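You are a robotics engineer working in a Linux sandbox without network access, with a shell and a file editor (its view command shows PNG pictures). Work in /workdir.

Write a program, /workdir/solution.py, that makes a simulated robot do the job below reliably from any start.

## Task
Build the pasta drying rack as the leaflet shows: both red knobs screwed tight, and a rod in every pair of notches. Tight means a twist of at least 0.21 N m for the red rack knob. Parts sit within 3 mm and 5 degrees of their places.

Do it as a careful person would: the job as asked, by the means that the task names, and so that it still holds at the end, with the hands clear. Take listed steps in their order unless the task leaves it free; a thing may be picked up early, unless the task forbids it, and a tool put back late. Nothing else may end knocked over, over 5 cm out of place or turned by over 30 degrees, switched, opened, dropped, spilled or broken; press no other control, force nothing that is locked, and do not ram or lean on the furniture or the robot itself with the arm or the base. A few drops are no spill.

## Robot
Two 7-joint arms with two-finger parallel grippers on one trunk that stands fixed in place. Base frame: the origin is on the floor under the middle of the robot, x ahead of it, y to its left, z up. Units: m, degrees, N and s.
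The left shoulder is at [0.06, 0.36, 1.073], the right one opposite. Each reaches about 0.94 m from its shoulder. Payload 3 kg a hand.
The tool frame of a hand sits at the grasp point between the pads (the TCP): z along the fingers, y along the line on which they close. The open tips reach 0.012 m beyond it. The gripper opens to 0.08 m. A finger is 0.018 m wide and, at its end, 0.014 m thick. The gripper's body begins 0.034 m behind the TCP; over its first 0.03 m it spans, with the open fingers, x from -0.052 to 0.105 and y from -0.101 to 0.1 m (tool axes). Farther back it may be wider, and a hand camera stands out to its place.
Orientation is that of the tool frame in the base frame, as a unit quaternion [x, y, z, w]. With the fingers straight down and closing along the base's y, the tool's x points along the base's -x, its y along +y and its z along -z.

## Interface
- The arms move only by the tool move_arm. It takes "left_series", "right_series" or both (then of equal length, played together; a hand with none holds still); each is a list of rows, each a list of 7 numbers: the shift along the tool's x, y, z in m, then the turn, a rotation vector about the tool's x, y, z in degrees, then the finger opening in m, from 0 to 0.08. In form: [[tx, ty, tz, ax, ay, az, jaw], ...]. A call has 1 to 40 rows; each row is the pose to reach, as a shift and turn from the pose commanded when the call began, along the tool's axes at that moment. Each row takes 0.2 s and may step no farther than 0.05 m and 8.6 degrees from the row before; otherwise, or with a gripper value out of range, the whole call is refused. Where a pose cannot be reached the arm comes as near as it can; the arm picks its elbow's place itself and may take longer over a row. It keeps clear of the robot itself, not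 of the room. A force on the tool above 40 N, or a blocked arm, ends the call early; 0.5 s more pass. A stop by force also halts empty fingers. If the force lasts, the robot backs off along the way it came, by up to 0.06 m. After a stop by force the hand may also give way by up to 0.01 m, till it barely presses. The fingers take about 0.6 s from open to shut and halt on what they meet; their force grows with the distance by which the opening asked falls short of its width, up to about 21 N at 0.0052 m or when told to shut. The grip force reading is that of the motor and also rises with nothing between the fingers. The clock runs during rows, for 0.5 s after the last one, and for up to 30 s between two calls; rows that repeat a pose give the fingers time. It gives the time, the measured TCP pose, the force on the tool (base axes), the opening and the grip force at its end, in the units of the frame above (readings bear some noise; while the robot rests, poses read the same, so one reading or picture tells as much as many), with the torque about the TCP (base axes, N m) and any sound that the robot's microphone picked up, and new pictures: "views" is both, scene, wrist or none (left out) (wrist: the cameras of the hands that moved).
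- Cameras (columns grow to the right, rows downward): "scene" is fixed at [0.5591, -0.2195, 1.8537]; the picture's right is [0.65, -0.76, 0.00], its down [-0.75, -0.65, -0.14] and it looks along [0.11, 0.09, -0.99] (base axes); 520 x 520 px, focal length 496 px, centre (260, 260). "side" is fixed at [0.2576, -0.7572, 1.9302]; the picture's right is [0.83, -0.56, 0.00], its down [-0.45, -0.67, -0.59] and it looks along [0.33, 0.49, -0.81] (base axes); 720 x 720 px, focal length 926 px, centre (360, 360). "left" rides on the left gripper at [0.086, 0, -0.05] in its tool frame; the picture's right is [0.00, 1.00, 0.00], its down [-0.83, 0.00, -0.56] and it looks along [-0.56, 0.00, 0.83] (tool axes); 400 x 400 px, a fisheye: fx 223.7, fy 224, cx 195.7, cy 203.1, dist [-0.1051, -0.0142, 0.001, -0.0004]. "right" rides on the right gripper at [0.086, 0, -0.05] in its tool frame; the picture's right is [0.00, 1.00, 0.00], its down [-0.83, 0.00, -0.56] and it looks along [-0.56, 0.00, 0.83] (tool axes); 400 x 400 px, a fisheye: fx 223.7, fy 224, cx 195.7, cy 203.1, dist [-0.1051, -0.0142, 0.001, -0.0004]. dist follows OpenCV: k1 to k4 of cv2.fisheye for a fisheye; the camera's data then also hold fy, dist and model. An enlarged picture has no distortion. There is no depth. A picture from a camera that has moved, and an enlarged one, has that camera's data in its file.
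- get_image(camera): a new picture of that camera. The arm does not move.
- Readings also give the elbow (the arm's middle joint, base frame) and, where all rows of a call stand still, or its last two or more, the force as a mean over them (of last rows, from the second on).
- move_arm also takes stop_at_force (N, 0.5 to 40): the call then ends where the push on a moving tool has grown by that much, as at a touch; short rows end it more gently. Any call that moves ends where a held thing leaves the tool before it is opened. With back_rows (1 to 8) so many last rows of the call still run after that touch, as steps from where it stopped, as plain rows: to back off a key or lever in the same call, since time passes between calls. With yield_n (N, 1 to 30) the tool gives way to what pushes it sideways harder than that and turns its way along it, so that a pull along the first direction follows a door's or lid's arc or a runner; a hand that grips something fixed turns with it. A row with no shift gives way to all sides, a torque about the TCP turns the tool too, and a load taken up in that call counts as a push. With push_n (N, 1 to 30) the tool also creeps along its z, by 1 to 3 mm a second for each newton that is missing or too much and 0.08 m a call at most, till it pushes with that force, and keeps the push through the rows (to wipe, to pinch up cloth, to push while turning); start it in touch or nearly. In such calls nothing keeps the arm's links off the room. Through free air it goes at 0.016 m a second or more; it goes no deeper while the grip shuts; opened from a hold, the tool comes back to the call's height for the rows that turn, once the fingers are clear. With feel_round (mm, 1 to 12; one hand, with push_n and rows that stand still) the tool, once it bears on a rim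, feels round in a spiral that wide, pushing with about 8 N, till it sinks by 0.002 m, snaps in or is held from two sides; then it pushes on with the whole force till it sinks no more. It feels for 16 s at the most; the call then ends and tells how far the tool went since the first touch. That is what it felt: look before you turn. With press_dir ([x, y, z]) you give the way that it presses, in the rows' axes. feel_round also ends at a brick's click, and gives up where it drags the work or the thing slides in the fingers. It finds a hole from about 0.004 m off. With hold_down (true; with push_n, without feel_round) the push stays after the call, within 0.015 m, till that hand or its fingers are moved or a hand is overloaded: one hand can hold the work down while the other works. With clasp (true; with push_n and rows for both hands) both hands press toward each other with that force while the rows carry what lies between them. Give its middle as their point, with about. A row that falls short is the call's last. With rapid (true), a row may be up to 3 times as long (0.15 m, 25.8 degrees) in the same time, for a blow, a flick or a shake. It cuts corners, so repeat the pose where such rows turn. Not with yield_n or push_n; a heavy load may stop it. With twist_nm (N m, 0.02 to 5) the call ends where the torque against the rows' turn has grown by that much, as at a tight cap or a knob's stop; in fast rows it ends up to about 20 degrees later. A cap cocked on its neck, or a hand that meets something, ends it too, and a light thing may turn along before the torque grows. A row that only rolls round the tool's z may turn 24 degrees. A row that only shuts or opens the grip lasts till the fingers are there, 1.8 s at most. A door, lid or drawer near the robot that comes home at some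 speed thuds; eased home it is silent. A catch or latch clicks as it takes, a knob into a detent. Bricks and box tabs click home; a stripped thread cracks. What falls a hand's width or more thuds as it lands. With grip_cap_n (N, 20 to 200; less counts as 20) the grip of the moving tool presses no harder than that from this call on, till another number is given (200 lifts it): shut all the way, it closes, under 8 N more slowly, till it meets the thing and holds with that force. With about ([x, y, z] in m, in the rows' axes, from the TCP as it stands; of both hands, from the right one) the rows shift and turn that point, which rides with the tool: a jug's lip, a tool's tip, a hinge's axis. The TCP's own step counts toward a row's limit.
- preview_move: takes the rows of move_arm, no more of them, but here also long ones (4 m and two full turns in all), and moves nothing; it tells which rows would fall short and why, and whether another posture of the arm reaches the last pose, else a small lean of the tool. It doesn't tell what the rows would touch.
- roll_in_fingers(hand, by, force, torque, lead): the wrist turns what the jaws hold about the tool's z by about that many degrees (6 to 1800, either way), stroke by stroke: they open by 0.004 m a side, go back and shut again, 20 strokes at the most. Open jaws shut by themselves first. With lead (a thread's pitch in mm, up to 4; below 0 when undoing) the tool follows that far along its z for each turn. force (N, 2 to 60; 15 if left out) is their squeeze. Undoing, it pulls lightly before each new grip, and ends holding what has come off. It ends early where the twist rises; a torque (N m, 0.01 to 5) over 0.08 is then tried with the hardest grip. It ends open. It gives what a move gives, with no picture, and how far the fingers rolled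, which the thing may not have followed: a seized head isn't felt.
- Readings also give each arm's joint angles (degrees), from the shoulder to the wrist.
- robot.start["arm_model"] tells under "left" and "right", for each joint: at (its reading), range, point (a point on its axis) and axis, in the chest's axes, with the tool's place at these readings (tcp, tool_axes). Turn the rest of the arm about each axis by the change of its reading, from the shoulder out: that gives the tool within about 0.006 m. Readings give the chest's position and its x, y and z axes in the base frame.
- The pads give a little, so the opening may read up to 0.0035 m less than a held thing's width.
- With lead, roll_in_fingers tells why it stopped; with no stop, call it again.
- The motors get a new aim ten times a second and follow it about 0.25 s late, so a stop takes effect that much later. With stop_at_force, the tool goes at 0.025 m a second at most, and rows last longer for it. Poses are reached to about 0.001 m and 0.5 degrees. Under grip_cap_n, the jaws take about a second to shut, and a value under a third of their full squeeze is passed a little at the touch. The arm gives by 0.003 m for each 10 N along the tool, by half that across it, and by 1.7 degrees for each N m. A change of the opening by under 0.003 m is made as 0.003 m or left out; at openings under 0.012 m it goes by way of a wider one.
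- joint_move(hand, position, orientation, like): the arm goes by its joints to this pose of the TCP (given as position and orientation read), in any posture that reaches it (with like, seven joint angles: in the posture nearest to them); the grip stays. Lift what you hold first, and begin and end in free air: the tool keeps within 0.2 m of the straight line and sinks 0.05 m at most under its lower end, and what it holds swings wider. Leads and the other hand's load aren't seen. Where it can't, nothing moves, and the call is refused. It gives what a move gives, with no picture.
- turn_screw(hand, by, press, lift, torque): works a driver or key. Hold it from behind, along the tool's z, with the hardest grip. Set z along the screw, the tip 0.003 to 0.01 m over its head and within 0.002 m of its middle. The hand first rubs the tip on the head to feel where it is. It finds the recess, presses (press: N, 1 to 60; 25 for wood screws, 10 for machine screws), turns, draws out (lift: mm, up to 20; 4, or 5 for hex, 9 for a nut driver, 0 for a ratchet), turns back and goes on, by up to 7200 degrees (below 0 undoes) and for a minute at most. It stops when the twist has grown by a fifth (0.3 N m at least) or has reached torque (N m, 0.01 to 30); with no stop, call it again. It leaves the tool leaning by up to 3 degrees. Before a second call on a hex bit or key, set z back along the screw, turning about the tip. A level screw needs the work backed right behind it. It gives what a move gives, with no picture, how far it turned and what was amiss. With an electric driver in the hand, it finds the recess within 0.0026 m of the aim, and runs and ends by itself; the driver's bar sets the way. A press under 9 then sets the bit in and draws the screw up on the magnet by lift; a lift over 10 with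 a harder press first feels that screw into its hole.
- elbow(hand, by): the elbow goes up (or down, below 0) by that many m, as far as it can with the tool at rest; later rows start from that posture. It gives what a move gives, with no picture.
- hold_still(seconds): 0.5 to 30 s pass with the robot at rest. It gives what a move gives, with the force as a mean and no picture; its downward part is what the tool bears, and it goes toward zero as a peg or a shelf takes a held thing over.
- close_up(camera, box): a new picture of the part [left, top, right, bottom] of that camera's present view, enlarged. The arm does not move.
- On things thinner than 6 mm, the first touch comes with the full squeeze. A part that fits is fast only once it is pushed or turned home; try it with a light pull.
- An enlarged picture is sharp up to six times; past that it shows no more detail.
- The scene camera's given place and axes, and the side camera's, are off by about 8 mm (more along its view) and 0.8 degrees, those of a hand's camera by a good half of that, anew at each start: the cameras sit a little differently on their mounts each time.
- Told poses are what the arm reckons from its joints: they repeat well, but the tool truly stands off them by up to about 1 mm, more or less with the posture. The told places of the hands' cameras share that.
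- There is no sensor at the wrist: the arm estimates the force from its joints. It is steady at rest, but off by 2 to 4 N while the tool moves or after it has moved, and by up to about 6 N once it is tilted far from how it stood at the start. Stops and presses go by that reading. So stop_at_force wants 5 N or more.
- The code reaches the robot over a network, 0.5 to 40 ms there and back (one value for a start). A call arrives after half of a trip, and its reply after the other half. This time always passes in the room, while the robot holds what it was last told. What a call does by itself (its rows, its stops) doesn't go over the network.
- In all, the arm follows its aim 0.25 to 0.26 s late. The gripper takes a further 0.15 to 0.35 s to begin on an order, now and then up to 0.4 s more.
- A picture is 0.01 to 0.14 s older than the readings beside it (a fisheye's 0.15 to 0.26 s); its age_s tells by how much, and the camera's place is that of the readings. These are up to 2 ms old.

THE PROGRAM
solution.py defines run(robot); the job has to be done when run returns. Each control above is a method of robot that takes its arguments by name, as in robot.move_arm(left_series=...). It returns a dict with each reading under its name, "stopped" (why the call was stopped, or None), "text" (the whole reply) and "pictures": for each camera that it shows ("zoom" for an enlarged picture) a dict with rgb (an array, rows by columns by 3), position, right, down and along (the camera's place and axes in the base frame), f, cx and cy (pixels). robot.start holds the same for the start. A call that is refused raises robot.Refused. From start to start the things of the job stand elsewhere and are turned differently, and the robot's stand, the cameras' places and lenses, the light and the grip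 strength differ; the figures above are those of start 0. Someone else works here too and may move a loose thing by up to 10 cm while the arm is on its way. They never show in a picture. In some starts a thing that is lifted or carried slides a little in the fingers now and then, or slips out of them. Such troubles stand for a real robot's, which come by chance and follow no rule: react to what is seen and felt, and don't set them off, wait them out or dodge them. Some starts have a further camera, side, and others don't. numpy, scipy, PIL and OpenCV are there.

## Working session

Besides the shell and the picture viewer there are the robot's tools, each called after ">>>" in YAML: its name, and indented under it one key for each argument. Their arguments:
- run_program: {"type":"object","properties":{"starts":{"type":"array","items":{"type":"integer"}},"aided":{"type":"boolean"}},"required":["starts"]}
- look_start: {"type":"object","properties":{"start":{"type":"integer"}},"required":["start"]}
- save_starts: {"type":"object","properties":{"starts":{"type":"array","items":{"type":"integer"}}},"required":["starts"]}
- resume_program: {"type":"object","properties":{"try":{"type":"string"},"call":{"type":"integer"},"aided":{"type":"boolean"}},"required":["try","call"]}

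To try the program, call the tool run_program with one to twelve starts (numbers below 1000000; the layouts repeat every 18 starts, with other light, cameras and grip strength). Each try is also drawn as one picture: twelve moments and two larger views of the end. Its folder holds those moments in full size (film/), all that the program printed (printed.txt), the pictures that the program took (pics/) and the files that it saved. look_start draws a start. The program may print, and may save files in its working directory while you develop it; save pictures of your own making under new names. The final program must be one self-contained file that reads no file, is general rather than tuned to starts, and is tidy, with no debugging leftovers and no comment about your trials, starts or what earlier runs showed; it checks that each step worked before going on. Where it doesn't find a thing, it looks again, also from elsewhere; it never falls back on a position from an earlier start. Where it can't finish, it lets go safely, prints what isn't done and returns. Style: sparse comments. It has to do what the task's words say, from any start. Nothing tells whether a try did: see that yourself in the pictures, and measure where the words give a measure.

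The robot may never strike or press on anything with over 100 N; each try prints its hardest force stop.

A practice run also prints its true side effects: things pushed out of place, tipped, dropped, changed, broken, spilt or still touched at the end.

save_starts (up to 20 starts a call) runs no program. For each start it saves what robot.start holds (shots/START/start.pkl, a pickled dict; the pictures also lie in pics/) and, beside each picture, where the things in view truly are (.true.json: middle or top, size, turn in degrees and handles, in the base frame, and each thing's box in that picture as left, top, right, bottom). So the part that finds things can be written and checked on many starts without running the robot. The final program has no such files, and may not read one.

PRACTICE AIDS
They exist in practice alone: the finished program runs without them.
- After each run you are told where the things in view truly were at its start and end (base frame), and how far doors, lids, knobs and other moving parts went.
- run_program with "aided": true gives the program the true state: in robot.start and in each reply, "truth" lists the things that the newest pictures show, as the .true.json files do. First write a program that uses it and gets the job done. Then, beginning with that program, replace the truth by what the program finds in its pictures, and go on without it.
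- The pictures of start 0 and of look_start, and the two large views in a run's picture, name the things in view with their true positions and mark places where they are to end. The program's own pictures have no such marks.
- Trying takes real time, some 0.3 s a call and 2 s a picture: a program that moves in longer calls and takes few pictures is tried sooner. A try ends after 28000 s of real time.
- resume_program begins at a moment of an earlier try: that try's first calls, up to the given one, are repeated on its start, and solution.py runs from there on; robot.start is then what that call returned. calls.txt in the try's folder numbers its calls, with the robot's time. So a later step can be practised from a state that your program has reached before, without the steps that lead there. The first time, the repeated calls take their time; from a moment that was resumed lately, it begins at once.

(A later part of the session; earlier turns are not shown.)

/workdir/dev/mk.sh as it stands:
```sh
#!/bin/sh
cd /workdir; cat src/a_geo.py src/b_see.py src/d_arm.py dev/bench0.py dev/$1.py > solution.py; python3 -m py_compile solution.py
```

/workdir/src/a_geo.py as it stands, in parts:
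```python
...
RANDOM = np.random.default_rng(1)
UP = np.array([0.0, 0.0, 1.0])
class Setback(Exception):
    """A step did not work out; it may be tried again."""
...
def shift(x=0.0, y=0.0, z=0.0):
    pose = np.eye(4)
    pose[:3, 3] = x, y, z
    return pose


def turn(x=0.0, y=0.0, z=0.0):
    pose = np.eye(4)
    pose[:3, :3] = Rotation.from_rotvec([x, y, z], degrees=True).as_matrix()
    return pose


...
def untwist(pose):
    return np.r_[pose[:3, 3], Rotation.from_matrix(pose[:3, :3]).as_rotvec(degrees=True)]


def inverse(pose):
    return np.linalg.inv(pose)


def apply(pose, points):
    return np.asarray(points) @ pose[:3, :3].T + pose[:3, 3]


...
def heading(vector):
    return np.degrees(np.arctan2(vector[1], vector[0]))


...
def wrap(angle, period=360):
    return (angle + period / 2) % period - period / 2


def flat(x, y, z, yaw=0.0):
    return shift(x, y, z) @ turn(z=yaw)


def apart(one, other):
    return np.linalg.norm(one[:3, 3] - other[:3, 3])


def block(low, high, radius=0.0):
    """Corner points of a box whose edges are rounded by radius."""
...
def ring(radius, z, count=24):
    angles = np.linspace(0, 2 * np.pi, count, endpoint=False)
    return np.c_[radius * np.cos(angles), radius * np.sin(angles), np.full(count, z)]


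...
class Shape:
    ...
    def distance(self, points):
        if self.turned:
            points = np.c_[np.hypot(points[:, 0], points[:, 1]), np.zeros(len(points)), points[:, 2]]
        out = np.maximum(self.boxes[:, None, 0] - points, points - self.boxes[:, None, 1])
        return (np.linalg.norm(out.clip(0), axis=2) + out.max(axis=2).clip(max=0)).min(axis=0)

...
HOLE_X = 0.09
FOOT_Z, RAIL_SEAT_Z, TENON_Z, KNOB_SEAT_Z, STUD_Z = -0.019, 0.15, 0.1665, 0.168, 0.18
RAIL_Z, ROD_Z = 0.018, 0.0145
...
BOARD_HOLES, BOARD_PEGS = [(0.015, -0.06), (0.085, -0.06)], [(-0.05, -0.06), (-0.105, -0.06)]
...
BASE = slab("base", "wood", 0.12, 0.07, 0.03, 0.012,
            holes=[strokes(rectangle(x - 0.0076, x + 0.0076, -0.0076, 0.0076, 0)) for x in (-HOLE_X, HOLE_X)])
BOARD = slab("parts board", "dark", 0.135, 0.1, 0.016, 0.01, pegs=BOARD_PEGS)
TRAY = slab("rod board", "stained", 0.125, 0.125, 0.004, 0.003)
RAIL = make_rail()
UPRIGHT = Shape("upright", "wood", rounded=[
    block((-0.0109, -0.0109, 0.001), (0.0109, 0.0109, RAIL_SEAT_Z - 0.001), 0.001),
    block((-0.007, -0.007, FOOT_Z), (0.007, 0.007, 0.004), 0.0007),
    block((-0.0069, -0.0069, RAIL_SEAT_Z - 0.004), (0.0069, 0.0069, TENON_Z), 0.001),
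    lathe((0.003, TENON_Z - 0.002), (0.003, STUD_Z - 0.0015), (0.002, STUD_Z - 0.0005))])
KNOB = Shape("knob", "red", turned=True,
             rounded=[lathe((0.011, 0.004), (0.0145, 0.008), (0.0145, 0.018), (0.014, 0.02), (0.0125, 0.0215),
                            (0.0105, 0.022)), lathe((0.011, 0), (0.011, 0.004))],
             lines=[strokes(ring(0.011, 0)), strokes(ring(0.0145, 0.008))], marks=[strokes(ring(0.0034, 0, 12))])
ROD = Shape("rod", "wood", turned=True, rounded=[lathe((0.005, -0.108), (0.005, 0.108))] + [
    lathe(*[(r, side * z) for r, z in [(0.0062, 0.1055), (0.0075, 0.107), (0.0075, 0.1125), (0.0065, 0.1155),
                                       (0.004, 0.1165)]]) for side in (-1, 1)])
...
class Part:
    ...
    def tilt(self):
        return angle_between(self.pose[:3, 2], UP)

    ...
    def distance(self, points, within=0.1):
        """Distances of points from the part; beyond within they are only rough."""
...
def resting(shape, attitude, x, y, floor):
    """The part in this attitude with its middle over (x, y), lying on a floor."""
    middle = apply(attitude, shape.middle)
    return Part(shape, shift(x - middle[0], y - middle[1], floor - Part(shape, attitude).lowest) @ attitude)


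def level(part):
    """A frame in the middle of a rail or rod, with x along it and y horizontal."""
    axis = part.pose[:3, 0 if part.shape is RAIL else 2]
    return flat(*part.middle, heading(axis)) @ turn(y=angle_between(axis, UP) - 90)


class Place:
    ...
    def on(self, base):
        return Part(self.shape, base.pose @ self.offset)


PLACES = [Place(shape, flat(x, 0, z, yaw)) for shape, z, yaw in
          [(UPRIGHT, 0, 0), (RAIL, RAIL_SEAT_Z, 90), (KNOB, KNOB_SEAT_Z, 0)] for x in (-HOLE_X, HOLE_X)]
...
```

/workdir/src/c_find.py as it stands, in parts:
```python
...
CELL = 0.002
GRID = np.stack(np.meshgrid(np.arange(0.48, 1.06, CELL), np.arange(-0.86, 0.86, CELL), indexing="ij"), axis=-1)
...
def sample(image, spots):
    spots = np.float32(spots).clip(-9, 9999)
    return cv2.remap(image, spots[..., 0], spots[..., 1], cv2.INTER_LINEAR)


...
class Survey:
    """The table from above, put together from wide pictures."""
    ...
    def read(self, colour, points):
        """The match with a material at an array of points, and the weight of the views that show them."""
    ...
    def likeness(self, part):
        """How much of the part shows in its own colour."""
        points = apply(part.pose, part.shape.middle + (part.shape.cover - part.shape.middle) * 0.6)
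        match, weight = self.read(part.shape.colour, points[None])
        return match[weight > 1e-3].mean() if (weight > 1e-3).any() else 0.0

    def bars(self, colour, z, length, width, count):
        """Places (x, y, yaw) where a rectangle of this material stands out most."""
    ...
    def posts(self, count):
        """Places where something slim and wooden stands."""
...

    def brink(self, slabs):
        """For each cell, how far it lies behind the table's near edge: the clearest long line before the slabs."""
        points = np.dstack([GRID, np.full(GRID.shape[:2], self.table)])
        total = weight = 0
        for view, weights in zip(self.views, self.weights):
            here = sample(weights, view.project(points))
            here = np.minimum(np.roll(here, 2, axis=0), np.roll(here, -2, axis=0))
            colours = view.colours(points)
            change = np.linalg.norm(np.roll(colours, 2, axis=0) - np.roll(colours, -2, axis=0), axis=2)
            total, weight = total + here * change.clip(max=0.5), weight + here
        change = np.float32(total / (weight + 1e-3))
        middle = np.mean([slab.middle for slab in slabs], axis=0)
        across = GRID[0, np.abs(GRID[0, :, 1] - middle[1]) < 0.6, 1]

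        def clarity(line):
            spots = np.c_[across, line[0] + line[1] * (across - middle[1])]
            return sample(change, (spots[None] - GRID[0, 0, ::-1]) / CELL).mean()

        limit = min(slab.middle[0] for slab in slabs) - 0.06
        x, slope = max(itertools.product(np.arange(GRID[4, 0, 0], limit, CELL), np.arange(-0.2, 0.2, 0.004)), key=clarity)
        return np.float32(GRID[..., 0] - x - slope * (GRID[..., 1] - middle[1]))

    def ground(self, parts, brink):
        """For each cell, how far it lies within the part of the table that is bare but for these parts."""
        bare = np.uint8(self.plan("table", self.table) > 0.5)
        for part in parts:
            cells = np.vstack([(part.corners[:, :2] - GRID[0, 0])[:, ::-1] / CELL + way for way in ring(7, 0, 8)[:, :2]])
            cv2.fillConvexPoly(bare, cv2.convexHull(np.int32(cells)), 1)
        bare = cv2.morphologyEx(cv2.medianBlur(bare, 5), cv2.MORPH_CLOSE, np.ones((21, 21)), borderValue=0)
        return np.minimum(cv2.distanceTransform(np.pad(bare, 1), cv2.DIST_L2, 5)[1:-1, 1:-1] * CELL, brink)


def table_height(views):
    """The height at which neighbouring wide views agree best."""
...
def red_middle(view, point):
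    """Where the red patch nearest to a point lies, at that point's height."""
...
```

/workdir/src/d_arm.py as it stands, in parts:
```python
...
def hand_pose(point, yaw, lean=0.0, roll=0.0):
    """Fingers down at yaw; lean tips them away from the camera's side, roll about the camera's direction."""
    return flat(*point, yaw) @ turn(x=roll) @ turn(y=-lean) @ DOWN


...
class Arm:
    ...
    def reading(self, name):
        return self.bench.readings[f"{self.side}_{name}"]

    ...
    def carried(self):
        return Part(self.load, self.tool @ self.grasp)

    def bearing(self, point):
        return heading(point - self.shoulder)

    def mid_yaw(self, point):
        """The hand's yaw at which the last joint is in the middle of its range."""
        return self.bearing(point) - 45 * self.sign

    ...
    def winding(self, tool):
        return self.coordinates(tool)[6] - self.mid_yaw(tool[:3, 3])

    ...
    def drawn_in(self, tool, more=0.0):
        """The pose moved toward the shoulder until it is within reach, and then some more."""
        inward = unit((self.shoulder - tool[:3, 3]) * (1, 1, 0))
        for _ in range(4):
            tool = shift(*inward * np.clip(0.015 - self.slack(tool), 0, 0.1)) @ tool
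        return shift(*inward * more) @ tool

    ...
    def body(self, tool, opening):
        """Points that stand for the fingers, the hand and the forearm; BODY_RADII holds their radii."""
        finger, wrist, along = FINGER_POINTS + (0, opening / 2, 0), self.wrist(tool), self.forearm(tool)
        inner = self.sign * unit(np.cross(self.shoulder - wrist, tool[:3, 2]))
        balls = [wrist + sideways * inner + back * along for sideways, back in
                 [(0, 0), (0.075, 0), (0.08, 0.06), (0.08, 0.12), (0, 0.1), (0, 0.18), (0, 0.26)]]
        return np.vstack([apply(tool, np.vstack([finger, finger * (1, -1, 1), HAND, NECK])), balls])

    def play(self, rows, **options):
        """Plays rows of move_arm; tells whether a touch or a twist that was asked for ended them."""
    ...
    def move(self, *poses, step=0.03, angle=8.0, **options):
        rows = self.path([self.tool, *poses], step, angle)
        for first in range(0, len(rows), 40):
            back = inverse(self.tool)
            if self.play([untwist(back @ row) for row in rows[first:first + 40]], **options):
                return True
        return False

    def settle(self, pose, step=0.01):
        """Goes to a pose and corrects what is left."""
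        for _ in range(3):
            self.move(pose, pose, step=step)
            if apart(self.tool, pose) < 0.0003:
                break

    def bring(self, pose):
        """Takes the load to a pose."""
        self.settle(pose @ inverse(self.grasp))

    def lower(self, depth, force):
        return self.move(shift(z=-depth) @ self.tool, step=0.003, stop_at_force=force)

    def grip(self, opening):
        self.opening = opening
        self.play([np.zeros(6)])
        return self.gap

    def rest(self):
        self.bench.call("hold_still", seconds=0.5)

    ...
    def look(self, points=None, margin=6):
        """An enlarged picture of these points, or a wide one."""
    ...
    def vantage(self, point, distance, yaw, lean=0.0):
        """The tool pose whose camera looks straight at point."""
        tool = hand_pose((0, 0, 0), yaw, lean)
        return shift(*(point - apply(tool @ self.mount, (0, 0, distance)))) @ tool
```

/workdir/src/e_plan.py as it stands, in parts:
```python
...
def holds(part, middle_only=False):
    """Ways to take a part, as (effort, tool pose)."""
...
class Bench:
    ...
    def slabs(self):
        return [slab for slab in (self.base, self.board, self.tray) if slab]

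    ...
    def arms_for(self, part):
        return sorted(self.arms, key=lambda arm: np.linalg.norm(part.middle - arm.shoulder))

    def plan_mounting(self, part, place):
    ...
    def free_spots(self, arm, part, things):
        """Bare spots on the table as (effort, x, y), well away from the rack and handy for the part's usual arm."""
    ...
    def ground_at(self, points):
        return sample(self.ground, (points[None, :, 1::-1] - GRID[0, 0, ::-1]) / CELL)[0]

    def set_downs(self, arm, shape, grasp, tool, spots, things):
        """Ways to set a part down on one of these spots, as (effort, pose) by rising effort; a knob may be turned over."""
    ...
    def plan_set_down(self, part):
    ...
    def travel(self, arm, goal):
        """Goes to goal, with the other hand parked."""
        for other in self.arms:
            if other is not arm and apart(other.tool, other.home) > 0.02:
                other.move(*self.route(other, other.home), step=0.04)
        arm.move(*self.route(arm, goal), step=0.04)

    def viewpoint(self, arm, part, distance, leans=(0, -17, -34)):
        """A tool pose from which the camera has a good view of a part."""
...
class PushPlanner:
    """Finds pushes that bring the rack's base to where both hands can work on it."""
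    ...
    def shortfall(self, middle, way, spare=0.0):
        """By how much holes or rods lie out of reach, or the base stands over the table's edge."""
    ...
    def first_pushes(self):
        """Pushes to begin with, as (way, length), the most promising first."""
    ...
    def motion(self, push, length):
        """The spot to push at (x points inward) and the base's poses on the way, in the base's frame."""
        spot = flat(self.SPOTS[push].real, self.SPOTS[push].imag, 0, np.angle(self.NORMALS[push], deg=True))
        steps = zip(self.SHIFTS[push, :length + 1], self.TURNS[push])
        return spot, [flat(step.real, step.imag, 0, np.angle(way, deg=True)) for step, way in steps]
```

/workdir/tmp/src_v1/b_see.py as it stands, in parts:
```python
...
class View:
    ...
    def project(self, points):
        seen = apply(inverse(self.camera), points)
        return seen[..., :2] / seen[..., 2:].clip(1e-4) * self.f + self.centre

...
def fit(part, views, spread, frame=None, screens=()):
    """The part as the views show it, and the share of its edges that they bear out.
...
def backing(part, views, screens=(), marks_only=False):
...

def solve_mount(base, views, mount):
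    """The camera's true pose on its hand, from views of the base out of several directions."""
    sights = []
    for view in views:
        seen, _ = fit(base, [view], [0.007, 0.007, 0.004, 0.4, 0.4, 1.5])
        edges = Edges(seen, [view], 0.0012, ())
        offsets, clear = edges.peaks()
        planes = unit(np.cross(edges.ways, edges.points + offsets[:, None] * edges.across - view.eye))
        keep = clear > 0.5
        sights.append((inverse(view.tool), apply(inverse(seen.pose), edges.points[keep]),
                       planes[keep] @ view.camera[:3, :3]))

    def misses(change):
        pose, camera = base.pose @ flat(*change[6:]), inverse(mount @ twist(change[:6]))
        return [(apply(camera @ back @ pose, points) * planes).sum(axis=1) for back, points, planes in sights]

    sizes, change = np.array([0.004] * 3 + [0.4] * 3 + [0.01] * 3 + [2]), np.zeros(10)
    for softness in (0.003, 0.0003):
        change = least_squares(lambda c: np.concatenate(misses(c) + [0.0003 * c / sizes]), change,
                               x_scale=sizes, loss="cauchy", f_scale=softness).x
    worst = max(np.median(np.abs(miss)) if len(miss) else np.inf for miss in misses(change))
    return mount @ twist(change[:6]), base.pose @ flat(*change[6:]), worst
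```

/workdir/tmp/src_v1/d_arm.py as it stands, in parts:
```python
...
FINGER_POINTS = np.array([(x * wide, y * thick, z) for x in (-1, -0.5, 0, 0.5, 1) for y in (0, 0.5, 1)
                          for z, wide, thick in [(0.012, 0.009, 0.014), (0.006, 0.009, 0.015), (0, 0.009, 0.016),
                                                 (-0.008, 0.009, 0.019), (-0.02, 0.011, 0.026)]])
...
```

View /workdir/tmp/a.png

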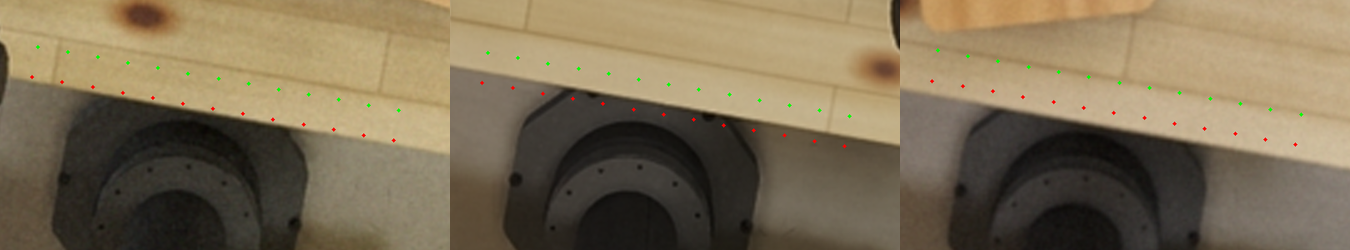

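```bash
cd /workdir && python3 - <<'E'
s=open('src/c_find.py').read()
old=s[s.index('    def brink(self, slabs):'):s.index('    def ground(self, parts, brink):')]
new='''    def brink(self, slabs):
        """For each cell, how far it lies within the table's edges: the clearest long lines round the slabs."""
        points = np.dstack([GRID, np.full(GRID.shape[:2], self.table)])
        total = weight = 0
        for view, weights in zip(self.views, self.weights):
            here, colours = cv2.erode(sample(weights, view.project(points)), np.ones((7, 7))), view.colours(points)
            change = np.hypot(*(np.linalg.norm(np.roll(colours, 2, axis) - np.roll(colours, -2, axis), axis=2)
                                for axis in (0, 1)))
            total, weight = total + here * change.clip(max=0.5), weight + here
        change = np.float32(total / (weight + 1e-3))
        corners = np.vstack([slab.corners for slab in slabs])[:, :2]
        middle, inside = corners.mean(axis=0), np.ones(change.shape)
        for side, span, nearest in (180, 0.5, -0.05), (90, 0.15, 0.03), (-90, 0.15, 0.03):
            lines = []
            for yaw in side + np.arange(-10, 10, 0.25):
                outward, along = turn(z=yaw)[:2, :2].T
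                offsets = ((corners - middle) @ outward).max() + np.arange(nearest, 0.5, CELL)
                spots = middle + offsets[:, None, None] * outward + np.linspace(-span, span, 100)[:, None] * along
                clarity = sample(change, (spots - GRID[0, 0])[..., ::-1] / CELL).mean(axis=1)
                lines.append((clarity.max(), offsets[clarity.argmax()], *outward))
            clarity, offset, *outward = max(lines)
            if clarity > 0.2:
                inside = np.minimum(inside, offset - (GRID - middle) @ outward)
        return np.float32(inside)

'''
s=s.replace(old,new)
open('src/c_find.py','w').write(s)

s=open('src/b_see.py').read()
s=s.replace('''def solve_mount(base, views, mount):
    """The camera's true pose on its hand, from views of the base out of several directions."""
    sights = []
    for view in views:
        seen, _ = fit(base, [view], [0.007, 0.007, 0.004, 0.4, 0.4, 1.5])
''','''def solve_mount(base, views, mount, rise=0.01):
    """The camera's true pose on its hand, from views of the base out of several directions.

    Also gives the base's pose, whose height may be off by rise, and how badly the worst view agrees.
    """
    sights = []
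    for view in views:
        seen, _ = fit(base, [view], [0.007, 0.007, 0.003 + rise / 2, 0.4, 0.4, 1.5])
''')
s=s.replace("np.array([0.004] * 3 + [0.4] * 3 + [0.01] * 3 + [2])","np.array([0.004] * 3 + [0.4] * 3 + [0.01, 0.01, rise, 2])")
open('src/b_see.py','w').write(s)
E
cat > src/f_look.py <<'E'
# ---------------------------------------------------------------- keeping track of the parts

SWEEP_X, SWEEP_Z = 0.73, 1.13
SWEEP_Y = {"right": (-0.55, -0.35, -0.15), "left": (0.02, 0.22, 0.42, 0.62)}
LYING = (0.003, 0.003, 0.001, 0.5, 0.5, 2)


def attitudes(shape, yaw):
    """The ways in which a part can lie."""
    if shape is KNOB:
        return [turn(), turn(x=180)] + [turn(z=spin) @ turn(y=90) for spin in range(0, 360, 30)]
    if shape is RAIL:
        return [turn(z=yaw) @ turn(x=roll) for roll in (0, 90, -90, 180)]
    return [turn(z=yaw + spin) @ turn(y=90) for spin in ((0,) if shape is ROD else (0, 180))]


def attempt_fit(part, views, spread, frame=None, screens=()):
    try:
        return fit(part, views, spread, frame, screens)
    except Setback:
        return part, 0.0


def clashes(part, others):
    """Whether a part would lie inside one of the others."""
    core = apply(part.pose, part.shape.middle + np.outer(np.linspace(-0.4, 0.4, 25), np.where(
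        part.shape.high - part.shape.low > 0.1, part.shape.high - part.shape.low, 0)))
    return any((other.distance(core) < 0).mean() > 0.2 for other in others)


class Lookout(Bench):
    def __init__(self, robot):
        super().__init__(robot)
        self.calibrated = False

    def sweep(self):
        """Wide views of the whole table from above, as (arm, view); each sweep looks from other points."""
        views = []
        for arm in self.right, self.left:
            arm.opening = 0.08
            for y in SWEEP_Y[arm.side]:
                eye = (SWEEP_X, y, SWEEP_Z) + min(1, self.doubt) * RANDOM.uniform((-0.03, -0.04, 0), (0.03, 0.04, 0.02))
                self.travel(arm, arm.vantage(eye, 0, arm.bearing(eye) - 172 * arm.sign, -34))
                arm.rest()
                views.append((arm, arm.look()))
        return views

    def find_slab(self, survey, shape, known, rise=0.0005):
        z, (length, width, _) = survey.table - shape.low[2], shape.high - shape.low
        guesses = [Part(shape, flat(x, y, z, yaw)) for x, y, yaw in survey.bars(shape.colour, z, length, width, 3)]
        fits = [attempt_fit(guess, survey.views, (0.006, 0.006, rise, 0, 0, 3), screens=self.rack)
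                for guess in ([known] if known else []) + guesses]
        fits = [(backed * (0.5 + survey.likeness(slab)), backed, slab) for slab, backed in fits
                if not clashes(slab, [other for other in self.slabs if other.shape is not shape and shape is not BASE])]
        _, backed, slab = max(fits, key=lambda found: found[0], default=(0, 0, None))
        if backed < 0.35:
            raise Setback(f"the {shape.name} was not found")
        return Part(shape, slab.pose @ turn(z=180)) if known and slab.pose[:3, 0] @ known.pose[:3, 0] < 0 else slab

    def calibrate(self, arm):
        """Finds how the hand's camera truly sits, from three views of the base."""
        middle, views = self.base.pose[:3, 3], []
        for yaw, lean in (-180, -36), (-90, 0), (0, 10):
            tool = arm.vantage(middle, 0.36, arm.bearing(middle) + arm.sign * yaw, lean)
            tool[2, 3] = max(tool[2, 3], middle[2] + 0.24)
            self.travel(arm, arm.drawn_in(tool))
            arm.rest()
            views.append(arm.look(self.base.corners, 12))
        self.solve(arm, views, 0.01)
        return views

    def solve(self, arm, views, rise):
        mount, pose, worst = solve_mount(self.base, views, arm.mount, rise)
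        if worst > 0.0006:
            raise Setback("the views of the base do not agree")
        arm.mount, self.base, self.table = mount, Part(BASE, pose), pose[2, 3] + BASE.low[2]

    def feel_height(self):
        """Touches the base's top, and corrects all heights by what is felt."""
        spots = [apply(self.base.pose, (x, y, 0.012)) for x in (-0.05, 0, 0.05) for y in (-0.03, 0.03)]
        things = self.things(self.base)
        options = [(self.strain(arm, hand_pose(spot, yaw), 0.012, things), arm, hand_pose(spot, yaw))
                   for arm in self.arms for spot in spots for yaw in range(0, 360, 45)]
        strain, arm, tool = min(options, key=lambda option: option[0])
        if strain == np.inf:
            return
        arm.opening = 0.012
        self.travel(arm, shift(z=0.02) @ tool)
        arm.move(shift(z=0.008) @ tool)
        touched = arm.move(shift(z=-0.008) @ tool, step=0.002, stop_at_force=6)
        error = arm.tool[2, 3] - tool[2, 3]
        arm.move(shift(z=0.04) @ tool)
        if not touched or abs(error) > 0.007:
            raise Setback("the base is not where it was seen")
        self.table += error
        for thing in self.slabs + self.loose:
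            thing.pose = shift(z=error) @ thing.pose

    def review(self):
        """Looks over the whole table and finds every part anew."""
        hints, sweep = self.loose, self.sweep()
        views = [view for _, view in sweep]
        if not self.calibrated:
            self.base = self.find_slab(Survey(views, table_height(views) - 0.01), BASE, None, 0.012)
            sights = {arm: self.calibrate(arm) for arm in self.arms[::-1]}
            for arm, view in sweep:
                view.camera = view.tool @ arm.mount
        survey = Survey(views, self.table)
        self.base = self.find_slab(survey, BASE, self.base)
        self.board = self.find_slab(survey, BOARD, self.board)
        self.tray = self.find_slab(survey, TRAY, self.tray)
        self.brink, self.loose = survey.brink(self.slabs), []
        if self.filled or any(self.base.distance(hint.corners).min() < 0.2 and hint.middle[2] > self.table + 0.06
                              and self.base.distance(hint.middle[None] * (1, 1, 0) + self.base.middle * UP)[0] < 0.06
                              for hint in hints):
            self.inspect_rack()
            survey = Survey(views, self.table, self.rack)
        for shape in UPRIGHT, ROD, RAIL, KNOB:
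            self.find(shape, survey, [hint for hint in hints if hint.shape is shape])
        self.ground = survey.ground(self.things(), self.brink)
        if not self.calibrated:
            self.feel_height()
            for arm in self.arms:
                self.solve(arm, sights[arm], 0.00003)
            self.calibrated = True
        for part in [part for part in self.loose if part.shape in (RAIL, KNOB)]:
            self.examine(part)

    def missing(self, shape):
        return sum(place.shape is shape for place in PLACES) - sum(thing.shape is shape for thing in self.things())

    def guesses(self, shape, survey):
        """Groups of poses in which a part of this shape may be, the likeliest group first."""
        if shape is UPRIGHT:
            for flip, (x, y) in itertools.product((0, 180), BOARD_HOLES):
                yield [Part(shape, self.board.pose @ turn(z=flip) @ shift(x, y, 0.0075))]
            for x, y, _ in survey.posts(5):
                yield [resting(shape, turn(z=yaw), x, y, self.floor(x, y)) for yaw in (0, 30, 60)]
        length, width, height = {UPRIGHT: (0.17, 0.022, 0.02), RAIL: (0.244, 0.026, 0.028),
                                 KNOB: (0.024, 0.024, 0.025), ROD: (0.233, 0.01, 0.02)}[shape]
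        for x, y, yaw in survey.bars(shape.colour, self.table + height, length, width, 16 if shape is ROD else 7):
            floor = self.floor(x, y) + (0.0085 if shape is ROD and self.floor(x, y) == self.tray.pose[2, 3] else 0)
            yield [resting(shape, attitude, x, y, floor) for attitude in attitudes(shape, yaw)[:4]]
        if shape is ROD and self.filled:
            z = self.base.pose[2, 3] + RAIL_SEAT_Z + RAIL_Z
            for x, y, yaw in Survey(survey.views, self.table).bars(shape.colour, z + 0.005, length, width, 12):
                if self.base.distance(np.array([[x, y, self.base.middle[2]]]))[0] < 0.06:
                    yield [resting(shape, attitudes(shape, yaw)[0], x, y, z)]

    def find(self, shape, survey, hints):
        """Adds the loose parts of this shape that the wide views bear out."""
        found, spread = [], (0.004, 0.004, 0.003, 1.5, 1.5, 3)
        for group in itertools.chain([[hint] for hint in hints], self.guesses(shape, survey)):
            if sum(worth > 0.6 for worth, _ in found) >= self.missing(shape):
                break
            fits = [attempt_fit(guess, survey.views, spread, screens=self.rack) for guess in group]
            worth, part = max(((backed * min(1, 0.3 + survey.likeness(part)), part) for part, backed in fits),
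                              key=lambda one: one[0])
            rivals = [one for one in found if clashes(part, [one[1]])]
            if worth > 0.3 and not clashes(part, self.things()) and all(worth > other for other, _ in rivals):
                found = [one for one in found if one not in rivals] + [(worth, part)]
        found = [part for _, part in sorted(found, key=lambda one: -one[0])[:self.missing(shape)]]
        if shape is UPRIGHT and found and self.board.distance(found[0].corners).min() < 0.001:
            if apply(inverse(self.board.pose), found[0].middle)[1] * BOARD_HOLES[0][1] < 0:
                self.board = Part(BOARD, self.board.pose @ turn(z=180))
        self.loose += found

    def view_of(self, part, distance, leans=(0, -17, -34), arm=None):
        arm = arm or self.arms_for(part)[0]
        arm.opening = 0.08
        self.travel(arm, self.viewpoint(arm, part, distance, leans))
        arm.rest()
        return arm.look(part.corners, 18)

    def examine(self, part):
        """Takes a close look at a loose part to tell how it lies."""
        shape, (x, y, _) = part.shape, part.middle
        view = self.view_of(part, 0.18 if shape is KNOB else 0.27, (0, -17) if shape is KNOB else (-17, 0, -34))
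        screens, yaw = self.things(part, *self.slabs), heading(part.pose[:3, 0 if shape is RAIL else 2])
        if shape is KNOB:
            x, y, _ = red_middle(view, np.array([x, y, self.floor(x, y) + 0.012]))
            x, y, _ = red_middle(view, np.array([x, y, self.floor(x, y) + 0.012]))
        guesses = [resting(shape, attitude, x, y, self.floor(x, y)) for attitude in attitudes(shape, yaw)] + [part]
        fits = [attempt_fit(guess, [view], (0.0015, 0.0015, 0.0007, 2, 2, 10) if shape is KNOB else
                            (0.003, 0.003, 0.003, 6, 1.5, 2), None if shape is KNOB else level(guess), screens)
                for guess in guesses]

        def worth(found):
            hole_shows = shape is KNOB and found[1] > 0.4 and backing(found[0], [view], screens, marks_only=True) > 0.6
            return found[1] + 0.3 * hole_shows

        seen, backed = max(fits, key=worth)
        if backed < 0.5:
            self.loose.remove(part)
            raise Setback(f"the {shape.name} is not where it was expected")
        part.pose = seen.pose

    def measure_base(self, spread, arm=None):
        view = self.view_of(self.base, 0.33, (-34, -17), arm)
        seen, backed = fit(self.base, [view], (spread, spread, 0, 0, 0, 500 * spread), screens=self.rack + self.loose)
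        if backed < 0.5:
            raise Setback("the base is not where it was expected")
        self.base = seen

    def rack_view(self, arm):
        """A view of the whole rack from above; it also tells where the base is."""
        top = Part(BASE, self.base.pose @ shift(z=RAIL_SEAT_Z + 0.03))
        arm.opening = 0.08
        self.travel(arm, self.viewpoint(arm, top, 0.27, (-34,)))
        arm.rest()
        view = arm.look()
        seen, backed = fit(self.base, [view], (0.003, 0.003, 0, 0, 0, 1.5), screens=self.rack)
        if backed < 0.45:
            raise Setback("the base is not where it was")
        self.base = seen
        return view

    def sight(self, place, views, spread=(0.003, 0.003, 0.0005, 0.5, 0.5, 2)):
        """The part at a place as the views show it, or None."""
        screens = [other.on(self.base) for other in self.filled if other is not place]
        seen, backed = attempt_fit(place.on(self.base), views, spread, screens=screens)
        return seen if backed > 0.5 else None

    def inspect_rack(self):
        """Finds out which places are filled; a part that sits near its place but not in it counts as loose."""
        views = [self.rack_view(self.left)]
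        views.append(self.view_of(Part(BASE, self.base.pose @ shift(z=0.1)), 0.36, (0, -17), self.left))
        filled = []
        for place in PLACES:
            below = [other for other in PLACES[:PLACES.index(place)] if other.shape is not place.shape and
                     (place.shape is ROD or other.offset[0, 3] == place.offset[0, 3])]
            if all(other in filled for other in below):
                seen = self.sight(place, views, (0.003, 0.003, 0.005, 1.5, 1.5, 2))
                error = seen and np.abs(seen.middle - place.on(self.base).middle)
                if seen and error[:2].max() < 0.01 and error[2] < (0.016 if place.shape is KNOB else 0.004):
                    filled.append(place)
                elif seen and error.max() < 0.025 and not clashes(seen, self.rack + self.loose):
                    self.loose.append(seen)
        self.filled = filled


E
cat > src/g_job.py <<'E'
# ---------------------------------------------------------------- the job

TAPS = sorted(itertools.product(range(-3, 4), range(-2, 3)), key=lambda tap: tap[0] ** 2 + 1.8 * tap[1] ** 2)
WIDTHS = {UPRIGHT: (0.018, 0.026), RAIL: (0.009, 0.029), KNOB: (0.018, 0.031), ROD: (0.005, 0.012)}
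SLIDING = (0.004, 0.0007, 0.004, 0.7, 4, 0.7)
STEADY = (0.001, 0.0005, 0.001, 0.5, 1, 0.5)
PITCH, TIGHT = 0.001, 0.4


def squared(part):
    """A rail as it will sit between the pads, which even out a small tilt."""
    if part.shape is not RAIL:
        return part
    frame = level(part)
    roll = 90 * round(heading((inverse(frame) @ part.pose)[1:3, 1]) / 90)
    return Part(RAIL, frame @ turn(x=roll) @ shift(*-RAIL.middle))


class Job(Lookout):
    def __init__(self, robot):
        super().__init__(robot)
        self.tight, self.true, self.pushes, self.rails = set(), set(), 0, None

    def take(self, arm, part, hold):
        """Looks once more, grips the part and lifts it."""
        shape = part.shape
        arm.opening = OPENING[shape]
        self.travel(arm, hold @ shift(z=-HOVER))
        arm.rest()
        near = apply(part.pose, shape.cover)
        view = arm.look(near[np.linalg.norm(near - hold[:3, 3], axis=1) < (0.09 if shape is RAIL else 0.2)], 16)
        seen, backed = fit(part, [view], LYING, screens=self.things(part, *self.slabs))
        if backed < 0.5 or apart(seen.pose, part.pose) > 0.008:
            raise Setback(f"the {shape.name} is not where it was")
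        grasp = inverse(hold) @ squared(part).pose
        if shape is KNOB:
            hold = shift(*(seen.middle - part.middle) * (1, 1, 0)) @ hold
        else:
            hold = squared(seen).pose @ inverse(grasp)
        part.pose = seen.pose
        arm.settle(hold @ shift(z=-0.028), 0.02)
        if arm.move(hold, step=0.005, stop_at_force=10):
            raise Setback(f"the fingers met something beside the {shape.name}")
        if not WIDTHS[shape][0] < arm.grip(0) < WIDTHS[shape][1]:
            raise Setback(f"the fingers missed the {shape.name}")
        self.loose.remove(part)
        arm.load, arm.grasp = shape, grasp
        arm.move(shift(z=0.035) @ arm.tool, step=0.01)

    def check_load(self, arm, views, spread):
        """Measures how the load sits in the fingers."""
        held, backed = fit(arm.carried, views, spread, arm.tool)
        if backed < 0.5:
            raise Setback(f"the {arm.load.name} has slipped")
        arm.grasp = inverse(arm.tool) @ held.pose

    def check_target(self, arm, part, views, spread, frame=None):
        """Measures, in the same views as the load, the part that is to take it."""
        screens = [arm.carried] + [thing for thing in self.rack if apart(thing.pose, part.pose) > 0.012]
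        seen, backed = fit(part, views, spread, frame, screens)
        if backed < 0.45:
            raise Setback(f"the {part.shape.name} is not where it was")
        return seen

    def carry(self, arm, pose):
        """Takes the load to a pose and looks whether it has slid on the way."""
        for _ in range(2):
            self.travel(arm, pose @ inverse(arm.grasp))
            arm.rest()
            view = arm.look(arm.carried.corners, 16)
            self.check_load(arm, [view], SLIDING)
            if np.linalg.norm(arm.carried.corners - apply(pose, arm.load.corners), axis=1).max() < 0.005:
                break
        return view

    def release(self, arm, opening=None):
        part = arm.carried
        arm.grip(opening or OPENING[arm.load])
        arm.load = None
        self.loose.append(part)
        arm.move(arm.tool @ shift(z=-0.02), arm.drawn_in(arm.tool @ shift(z=-HOVER)), step=0.012)
        return part

    def insert(self, arm, goal, entry, pitch):
        """Lowers the load into goal; where it meets the rim, entry above goal, it taps round about."""
        frame = turn(z=heading((goal @ inverse(arm.grasp))[:3, 0]))
        for tap in TAPS:
            aim = shift(*apply(frame, (*tap, 0)) * pitch) @ goal
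            arm.bring(shift(z=entry + 0.003) @ aim)
            arm.lower(0.009, 6)
            if arm.carried.pose[2, 3] < goal[2, 3] + entry - 0.003:
                arm.lower(arm.carried.pose[2, 3] - goal[2, 3] + 0.004, 6 if arm.load is KNOB else 10)
                if arm.carried.pose[2, 3] < goal[2, 3] + 0.0025:
                    return
            arm.move(shift(z=goal[2, 3] + entry + 0.003 - arm.carried.pose[2, 3]) @ arm.tool, step=0.005)
        raise Setback(f"the {arm.load.name} does not go home")

    def set_upright(self, arm, place, goal):
        self.carry(arm, shift(z=0.04) @ goal)
        arm.bring(shift(z=0.026) @ goal)
        arm.rest()
        views = [arm.look(arm.carried.corners), arm.look(apply(goal, block((-0.012, -0.012, -0.008), (0.012, 0.012, 0.035))))]
        self.check_load(arm, views, STEADY)
        base = self.check_target(arm, self.base, views, (0.002, 0.002, 0, 0, 0, 0.4))
        self.insert(arm, base.pose @ inverse(self.base.pose) @ goal, -FOOT_Z, 0.0008)
        self.loose.remove(self.release(arm))

    def below(self, place, shape):
        return next(other for other in PLACES if other.shape is shape and other.offset[0, 3] == place.offset[0, 3])

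    def set_rail(self, arm, place, goal):
        upright = self.below(place, UPRIGHT).on(self.base)
        aside = goal[:3, 1] * np.sign(goal[:3, 1] @ (arm.shoulder - goal[:3, 3]))
        views = [self.carry(arm, shift(*0.035 * aside + 0.042 * UP) @ goal)]
        views += [arm.look(apply(arm.carried.pose, block((-0.03, -0.013, 0), (0.03, 0.013, RAIL_Z)))),
                  arm.look(apply(upright.pose, block((-0.015, -0.015, 0.13), (0.015, 0.015, STUD_Z))))]
        self.check_load(arm, views[:2], STEADY)
        seen = self.check_target(arm, upright, views[::2], (0.001, 0.001, 0.0002, 0.7, 0.7, 2), upright.pose)
        twisted = heading((inverse(upright.pose) @ seen.pose)[:3, 0])
        aim = flat(*apply(seen.pose, (0, 0, TENON_Z))[:2], goal[2, 3], heading(goal[:3, 0]) + twisted)
        arm.bring(shift(z=0.038) @ aim)
        self.insert(arm, aim, TENON_Z - RAIL_SEAT_Z, 0.0008)
        arm.move(shift(*arm.carried.pose[:3, 3]) @ turn(z=-twisted) @ shift(*-arm.carried.pose[:3, 3]) @ arm.tool, angle=2)
        self.loose.remove(self.release(arm))

    def find_stud(self, arm, place, view):
        upright = self.below(place, UPRIGHT).on(self.base)
        rail = self.below(place, RAIL).on(self.base)
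        rail = self.check_target(arm, rail, [view], (0.002, 0.002, 0.0002, 0.3, 0.3, 3))
        upright = Part(UPRIGHT, rail.pose @ turn(z=-90) @ shift(z=-RAIL_SEAT_Z))
        seen, _ = fit(upright, [view], (0.0006, 0.0006, 0, 0, 0, 3), screens=[arm.carried, rail])
        return apply(seen.pose, (0, 0, STUD_Z))

    def set_knob(self, arm, place, goal):
        self.carry(arm, shift(z=0.032) @ goal)
        view = arm.look(np.vstack([arm.carried.corners, apply(goal, ring(0.02, 0))]))
        self.check_load(arm, [view], STEADY)
        stud = self.find_stud(arm, place, view)
        self.insert(arm, flat(*stud - 0.006 * UP, heading(goal[:3, 0])), 0.006, 0.0015)
        arm.load = None
        self.filled.append(place)
        self.screw(arm, place, stud)

    def turn_knob(self, arm, axis, angle, step, press=0.0, **options):
        """Turns the hand clockwise about a vertical axis, following the thread."""
        back = inverse(arm.tool)
        rows = [shift(*axis - (press + PITCH * turned / 360) * UP) @ turn(z=-turned) @ shift(*-axis) @ arm.tool
                for turned in np.linspace(0, angle, int(np.ceil(angle / step)) + 1)[1:]]
        return arm.play([untwist(back @ row) for row in rows], **options)

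    def regrip_knob(self, arm, axis):
        """Opens the fingers, winds the wrist back and grips again."""
        arm.grip(0.038)
        start = hand_pose((*axis[:2], arm.tool[2, 3]), arm.mid_yaw(axis) + 140)
        count = int(np.ceil((140 - arm.winding(arm.tool)) / 22))
        if count > 0:
            arm.play([(0, 0, 0, 0, 0, angle) for angle in np.linspace(0, arm.winding(arm.tool) - 140, count + 1)[1:]])
        arm.settle(start)
        if not WIDTHS[KNOB][0] < arm.grip(0) < WIDTHS[KNOB][1]:
            raise Setback("the fingers missed the knob")

    def twist_felt(self, arm):
        arm.rest()
        return arm.reading("torque")[2]

    def screw(self, arm, place, axis):
        """Turns the gripped knob down stroke by stroke, and then slowly on until it is tight."""
        turned = 0
        while turned < 3600:
            before = arm.winding(arm.tool)
            met = self.turn_knob(arm, axis, min(275, before + 140), 7, 0.001 if turned < 400 else 0.0003, twist_nm=0.25)
            turned += max(20, before - arm.winding(arm.tool))
            twists = [self.twist_felt(arm)] if met else [0]
            while 0.2 < twists[-1] < TIGHT and len(twists) < 6:
                self.turn_knob(arm, axis, 4, 2)
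                twists.append(self.twist_felt(arm))
            if twists[-1] > 0.2:
                arm.grip(0.038)
                if twists[-1] - self.twist_felt(arm) > 0.3:
                    arm.move(shift(z=0.05) @ arm.tool, step=0.012)
                    return self.check_knob(arm, place)
            if twists[-1] > 0.2 or arm.winding(arm.tool) < -100:
                self.regrip_knob(arm, axis)
        raise Setback("the knob does not get tight")

    def check_knob(self, arm, place):
        """A knob that is tight has to sit down on its rail."""
        arm.rest()
        knob = place.on(self.base)
        view = arm.look(np.vstack([knob.corners, apply(knob.pose, ring(0.04, 0))]))
        rail = self.sight(self.below(place, RAIL), [view], (0.003, 0.003, 0.0002, 0.3, 0.3, 4))
        if not rail:
            raise Setback("the rail is not where it was")
        knob = Part(KNOB, rail.pose @ shift(z=RAIL_Z))
        seen, backed = fit(knob, [view], (0.0004, 0.0004, 0.003, 0, 0, 0))
        if backed < 0.5 or seen.pose[2, 3] > knob.pose[2, 3] + 0.002:
            raise Setback("the knob does not sit on its rail")
        self.tight.add(place)

    def tighten(self, place):
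        """Goes on with a knob that is already on its stud."""
        knob = place.on(self.base)
        arm = self.arms_for(knob)[0]
        arm.opening = 0.038
        self.travel(arm, hand_pose(knob.middle + 0.06 * UP, arm.mid_yaw(knob.middle) + 60))
        arm.rest()
        view = arm.look(np.vstack([knob.corners, apply(knob.pose, ring(0.04, 0.01))]))
        seen, backed = fit(Part(KNOB, shift(z=0.003) @ knob.pose), [view], (0.001, 0.001, 0.004, 0, 0, 0))
        if backed < 0.5:
            raise Setback("the knob is not on its stud")
        axis = apply(seen.pose, (0, 0, 0.017))
        if arm.move(hand_pose(axis, arm.mid_yaw(axis) + 60), step=0.005, stop_at_force=8):
            raise Setback("the fingers met something beside the knob")
        self.regrip_knob(arm, axis)
        self.screw(arm, place, axis)

    def square(self, place):
        """Turns a rail, which the tightening has twisted along, back across the base."""
        rail = place.on(self.base)
        things = [thing for thing in self.things() if apart(thing.pose, rail.pose) > 0.001]
        options = [(self.strain(arm, hold, OPENING[RAIL], things, rail) + effort, arm, hold) for arm in self.arms
                   for along, effort in [(-0.069, 0), (0.069, 0), (-0.043, 0.5), (0.043, 0.5)] for spin in (0, 180)
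                   for hold in [rail.pose @ hand_pose((along, 0, RAIL_Z), spin)]]
        strain, arm, hold = min(options, key=lambda option: option[0])
        grasp, aim = inverse(rail.pose) @ hold, 0.0
        for number in range(5):
            seen = self.sight(place, [self.rack_view(arm)], (0.002, 0.002, 0.0005, 0.5, 0.5, 4))
            if not seen:
                raise Setback("the rail is not where it was")
            error = wrap(heading(seen.pose[:3, 0]) - heading(place.on(self.base).pose[:3, 0]), 180)
            if abs(error) < 0.5 + 0.2 * number or strain == np.inf or number == 4:
                break
            aim = np.clip(aim - error, -3, 3) if number else 0.0
            arm.opening = OPENING[RAIL]
            self.travel(arm, shift(z=0.04) @ seen.pose @ grasp)
            if arm.move(seen.pose @ grasp, step=0.005, stop_at_force=8):
                raise Setback("the fingers met something beside the rail")
            arm.grip(0)
            arm.move(seen.pose @ turn(z=aim - error) @ grasp, step=0.002, angle=1.5, stop_at_force=12)
            arm.grip(OPENING[RAIL])
            arm.move(shift(z=0.04) @ arm.tool, step=0.012)
        self.true.add(place)

    def measure_rails(self, arm):
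        view = self.rack_view(arm)
        self.rails = [self.sight(place, [view]) for place in PLACES if place.shape is RAIL]
        if not all(self.rails):
            raise Setback("a rail is not where it was")
        return view

    def notches(self, place):
        """The pose of a rod that lies in this place's notches, as the rails were last seen."""
        one, other = (apply(rail.pose, (place.offset[1, 3], 0, ROD_Z)) for rail in self.rails)
        return flat(*(one + other) / 2, heading(other - one)) @ turn(y=90)

    def set_rod(self, arm, place, goal):
        goal = self.notches(place) @ inverse(place.on(self.base).pose) @ goal
        view = self.carry(arm, shift(z=0.022) @ goal)
        rail = min(self.rails, key=lambda one: np.linalg.norm(one.middle - view.eye))
        notch = apply(rail.pose, (place.offset[1, 3], 0, ROD_Z))
        views = [view, arm.look(notch + block((-0.025, -0.025, -0.01), (0.025, 0.025, 0.03)))]
        self.check_load(arm, views, STEADY)
        seen = self.check_target(arm, rail, views, (0.0015, 0.0015, 0.001, 0.3, 0.3, 0.3), shift(*notch))
        goal = shift(*apply(seen.pose, (place.offset[1, 3], 0, ROD_Z)) - notch) @ goal
        arm.bring(shift(z=0.012) @ goal)
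        arm.lower(0.012, 6)
        rod = self.release(arm)
        view, ideal = self.measure_rails(arm), Part(ROD, self.notches(place))
        seen, backed = fit(Part(ROD, self.notches(place)), [view], (0.002, 0.002, 0.0005, 0.3, 0.3, 1), screens=self.rack)
        ends = apply(inverse(level(ideal)) @ level(seen), [(-HOLE_X, 0, 0), (HOLE_X, 0, 0)])
        if backed < 0.45 or np.abs(ends[:, 1]).max() > 0.0025 or abs(ends[:, 0].mean()) > 0.003:
            raise Setback("a rod missed its notches")
        self.loose.remove(rod)

    def mount(self, place):
        """Fills a place with the handiest loose part; tells whether there was one."""
        parts = [part for part in self.loose if part.shape is place.shape]
        for part in sorted(parts, key=lambda one: (-round(one.middle[2] / 0.03), one.middle[0])):
            plan = self.plan_mounting(part, place)
            if plan:
                arm, hold, goal = plan
                if place.shape is ROD and not self.rails:
                    self.measure_rails(arm)
                self.take(arm, part, hold)
                {UPRIGHT: self.set_upright, RAIL: self.set_rail, KNOB: self.set_knob, ROD: self.set_rod}[part.shape](
                    arm, place, goal)
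                if place not in self.filled:
                    self.filled.append(place)
                return True
        return False

    def put_down(self, arm, pose):
        self.carry(arm, shift(z=0.035) @ pose)
        tool = pose @ inverse(arm.grasp)
        height = min(Part(arm.load, pose).lowest + 0.001, arm.body(tool, OPENING[arm.load])[:, 2].min() - 0.0015) - self.table
        arm.move(shift(z=0.008 - height) @ tool, step=0.01)
        arm.lower(0.008, 6)
        return self.release(arm)

    def set_aside(self, part):
        """Takes a part to a bare spot, turning a knob over on the way; tells whether there was a way to."""
        plan = self.plan_set_down(part)
        if plan:
            arm, hold, pose = plan
            self.take(arm, part, hold)
            part = self.put_down(arm, pose)
            if part.shape in (RAIL, KNOB):
                self.examine(part)
        return bool(plan)

    def tip(self, rail):
        """Tips a rail over one of its long edges, toward its foot; tells whether there was room to."""
        on_side = rail.tilt < 135
        half, height = (RAIL_Z / 2, 2 * RAIL.high[1]) if on_side else (RAIL.high[1], RAIL_Z)
        pivot = flat(*rail.middle[:2], self.table, heading(rail.pose[:3, 2 if on_side else 1])) @ shift(x=-half)
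        fallen = resting(RAIL, rail.pose, *apply(pivot, (-height, 0, 0))[:2], self.table)
        things, swept = self.things(rail), apply(fallen.pose, RAIL.cover)
        if rail.lowest > self.table + 0.005 or min(thing.distance(swept).min() for thing in things) < 0.006:
            return False
        edge = [apply(turn(y=-angle), (2 * half, 0, height)) + (0.009, 0, 0.006) for angle in range(0, 65, 5)]
        options = [(max(self.strain(arm, pose, 0.016, things, rail) for pose in (poses[0], poses[-1])), arm, poses)
                   for arm in self.arms for yaw in (0, 180)
                   for poses in [[pivot @ hand_pose(point, yaw) for point in [edge[0] + (0.007, 0, 0), *edge]]]]
        strain, arm, poses = min(options, key=lambda option: option[0])
        if strain == np.inf or self.ground_at(fallen.middle[None])[0] < 0.015:
            return False
        arm.opening = 0.016
        self.travel(arm, shift(z=0.03) @ poses[0])
        if arm.move(poses[0], step=0.005, stop_at_force=8) or arm.move(*poses[1:], stop_at_force=12):
            raise Setback("the rail does not tip")
        arm.move(shift(z=0.05) @ arm.tool)
        rail.pose = resting(RAIL, rail.pose, *apply(pivot, (-height / 2, 0, 0))[:2], self.table).pose
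        self.examine(rail)
        return True

    def push_base(self):
        """Gives the base one push toward where it is handy; tells whether there was a useful one."""
        planner = PushPlanner(self)
        if planner.shortfall(*planner.start) == 0:
            return False
        things, before = self.things(self.base), self.base.pose
        for push in planner.first_pushes()[:60]:
            spot, steps = planner.motion(*push)
            options = []
            for arm, lean, yaw in itertools.product(self.arms, (0, -12, 12, -24, 24, -33), (0, 180)):
                hand = hand_pose((0, 0, 0), yaw, lean)
                fingers = apply(hand, FINGER_POINTS)
                z = BASE.low[2] + 0.006 - fingers[:, 2].min()
                hand = spot @ shift(-fingers[fingers[:, 2] + z < 0.003, 0].max(), 0, z) @ hand
                poses = [before @ shift(*-0.007 * spot[:3, 0]) @ hand]
                poses += [shift(z=0.004 * (i + 1) / len(steps)) @ before @ step @ hand for i, step in enumerate(steps)]
                strain = abs(lean) / 15 + max(self.strain(arm, poses[0], 0.08, things, self.base),
                                              self.strain(arm, poses[-1], 0.08, things, Part(BASE, before @ steps[-1])))
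                if strain < np.inf and abs(arm.winding(poses[0]) - arm.winding(poses[-1])) < 90:
                    options.append((strain, arm, poses))
            if options:
                _, arm, poses = min(options, key=lambda option: option[0])
                self.pushes, arm.opening, self.rails = self.pushes + 1, 0.08, None
                self.travel(arm, poses[0] @ shift(z=-0.05))
                if arm.move(poses[0], step=0.005, stop_at_force=10):
                    raise Setback("the fingers met something beside the base")
                stuck = arm.move(*poses[1:], step=0.005, angle=2, stop_at_force=20)
                self.base = Part(BASE, before @ steps[-1])
                clear = shift(*-0.006 * (self.base.pose @ spot)[:3, 0]) @ arm.tool
                arm.move(clear, arm.drawn_in(clear @ shift(z=-0.06)), step=0.015)
                if stuck:
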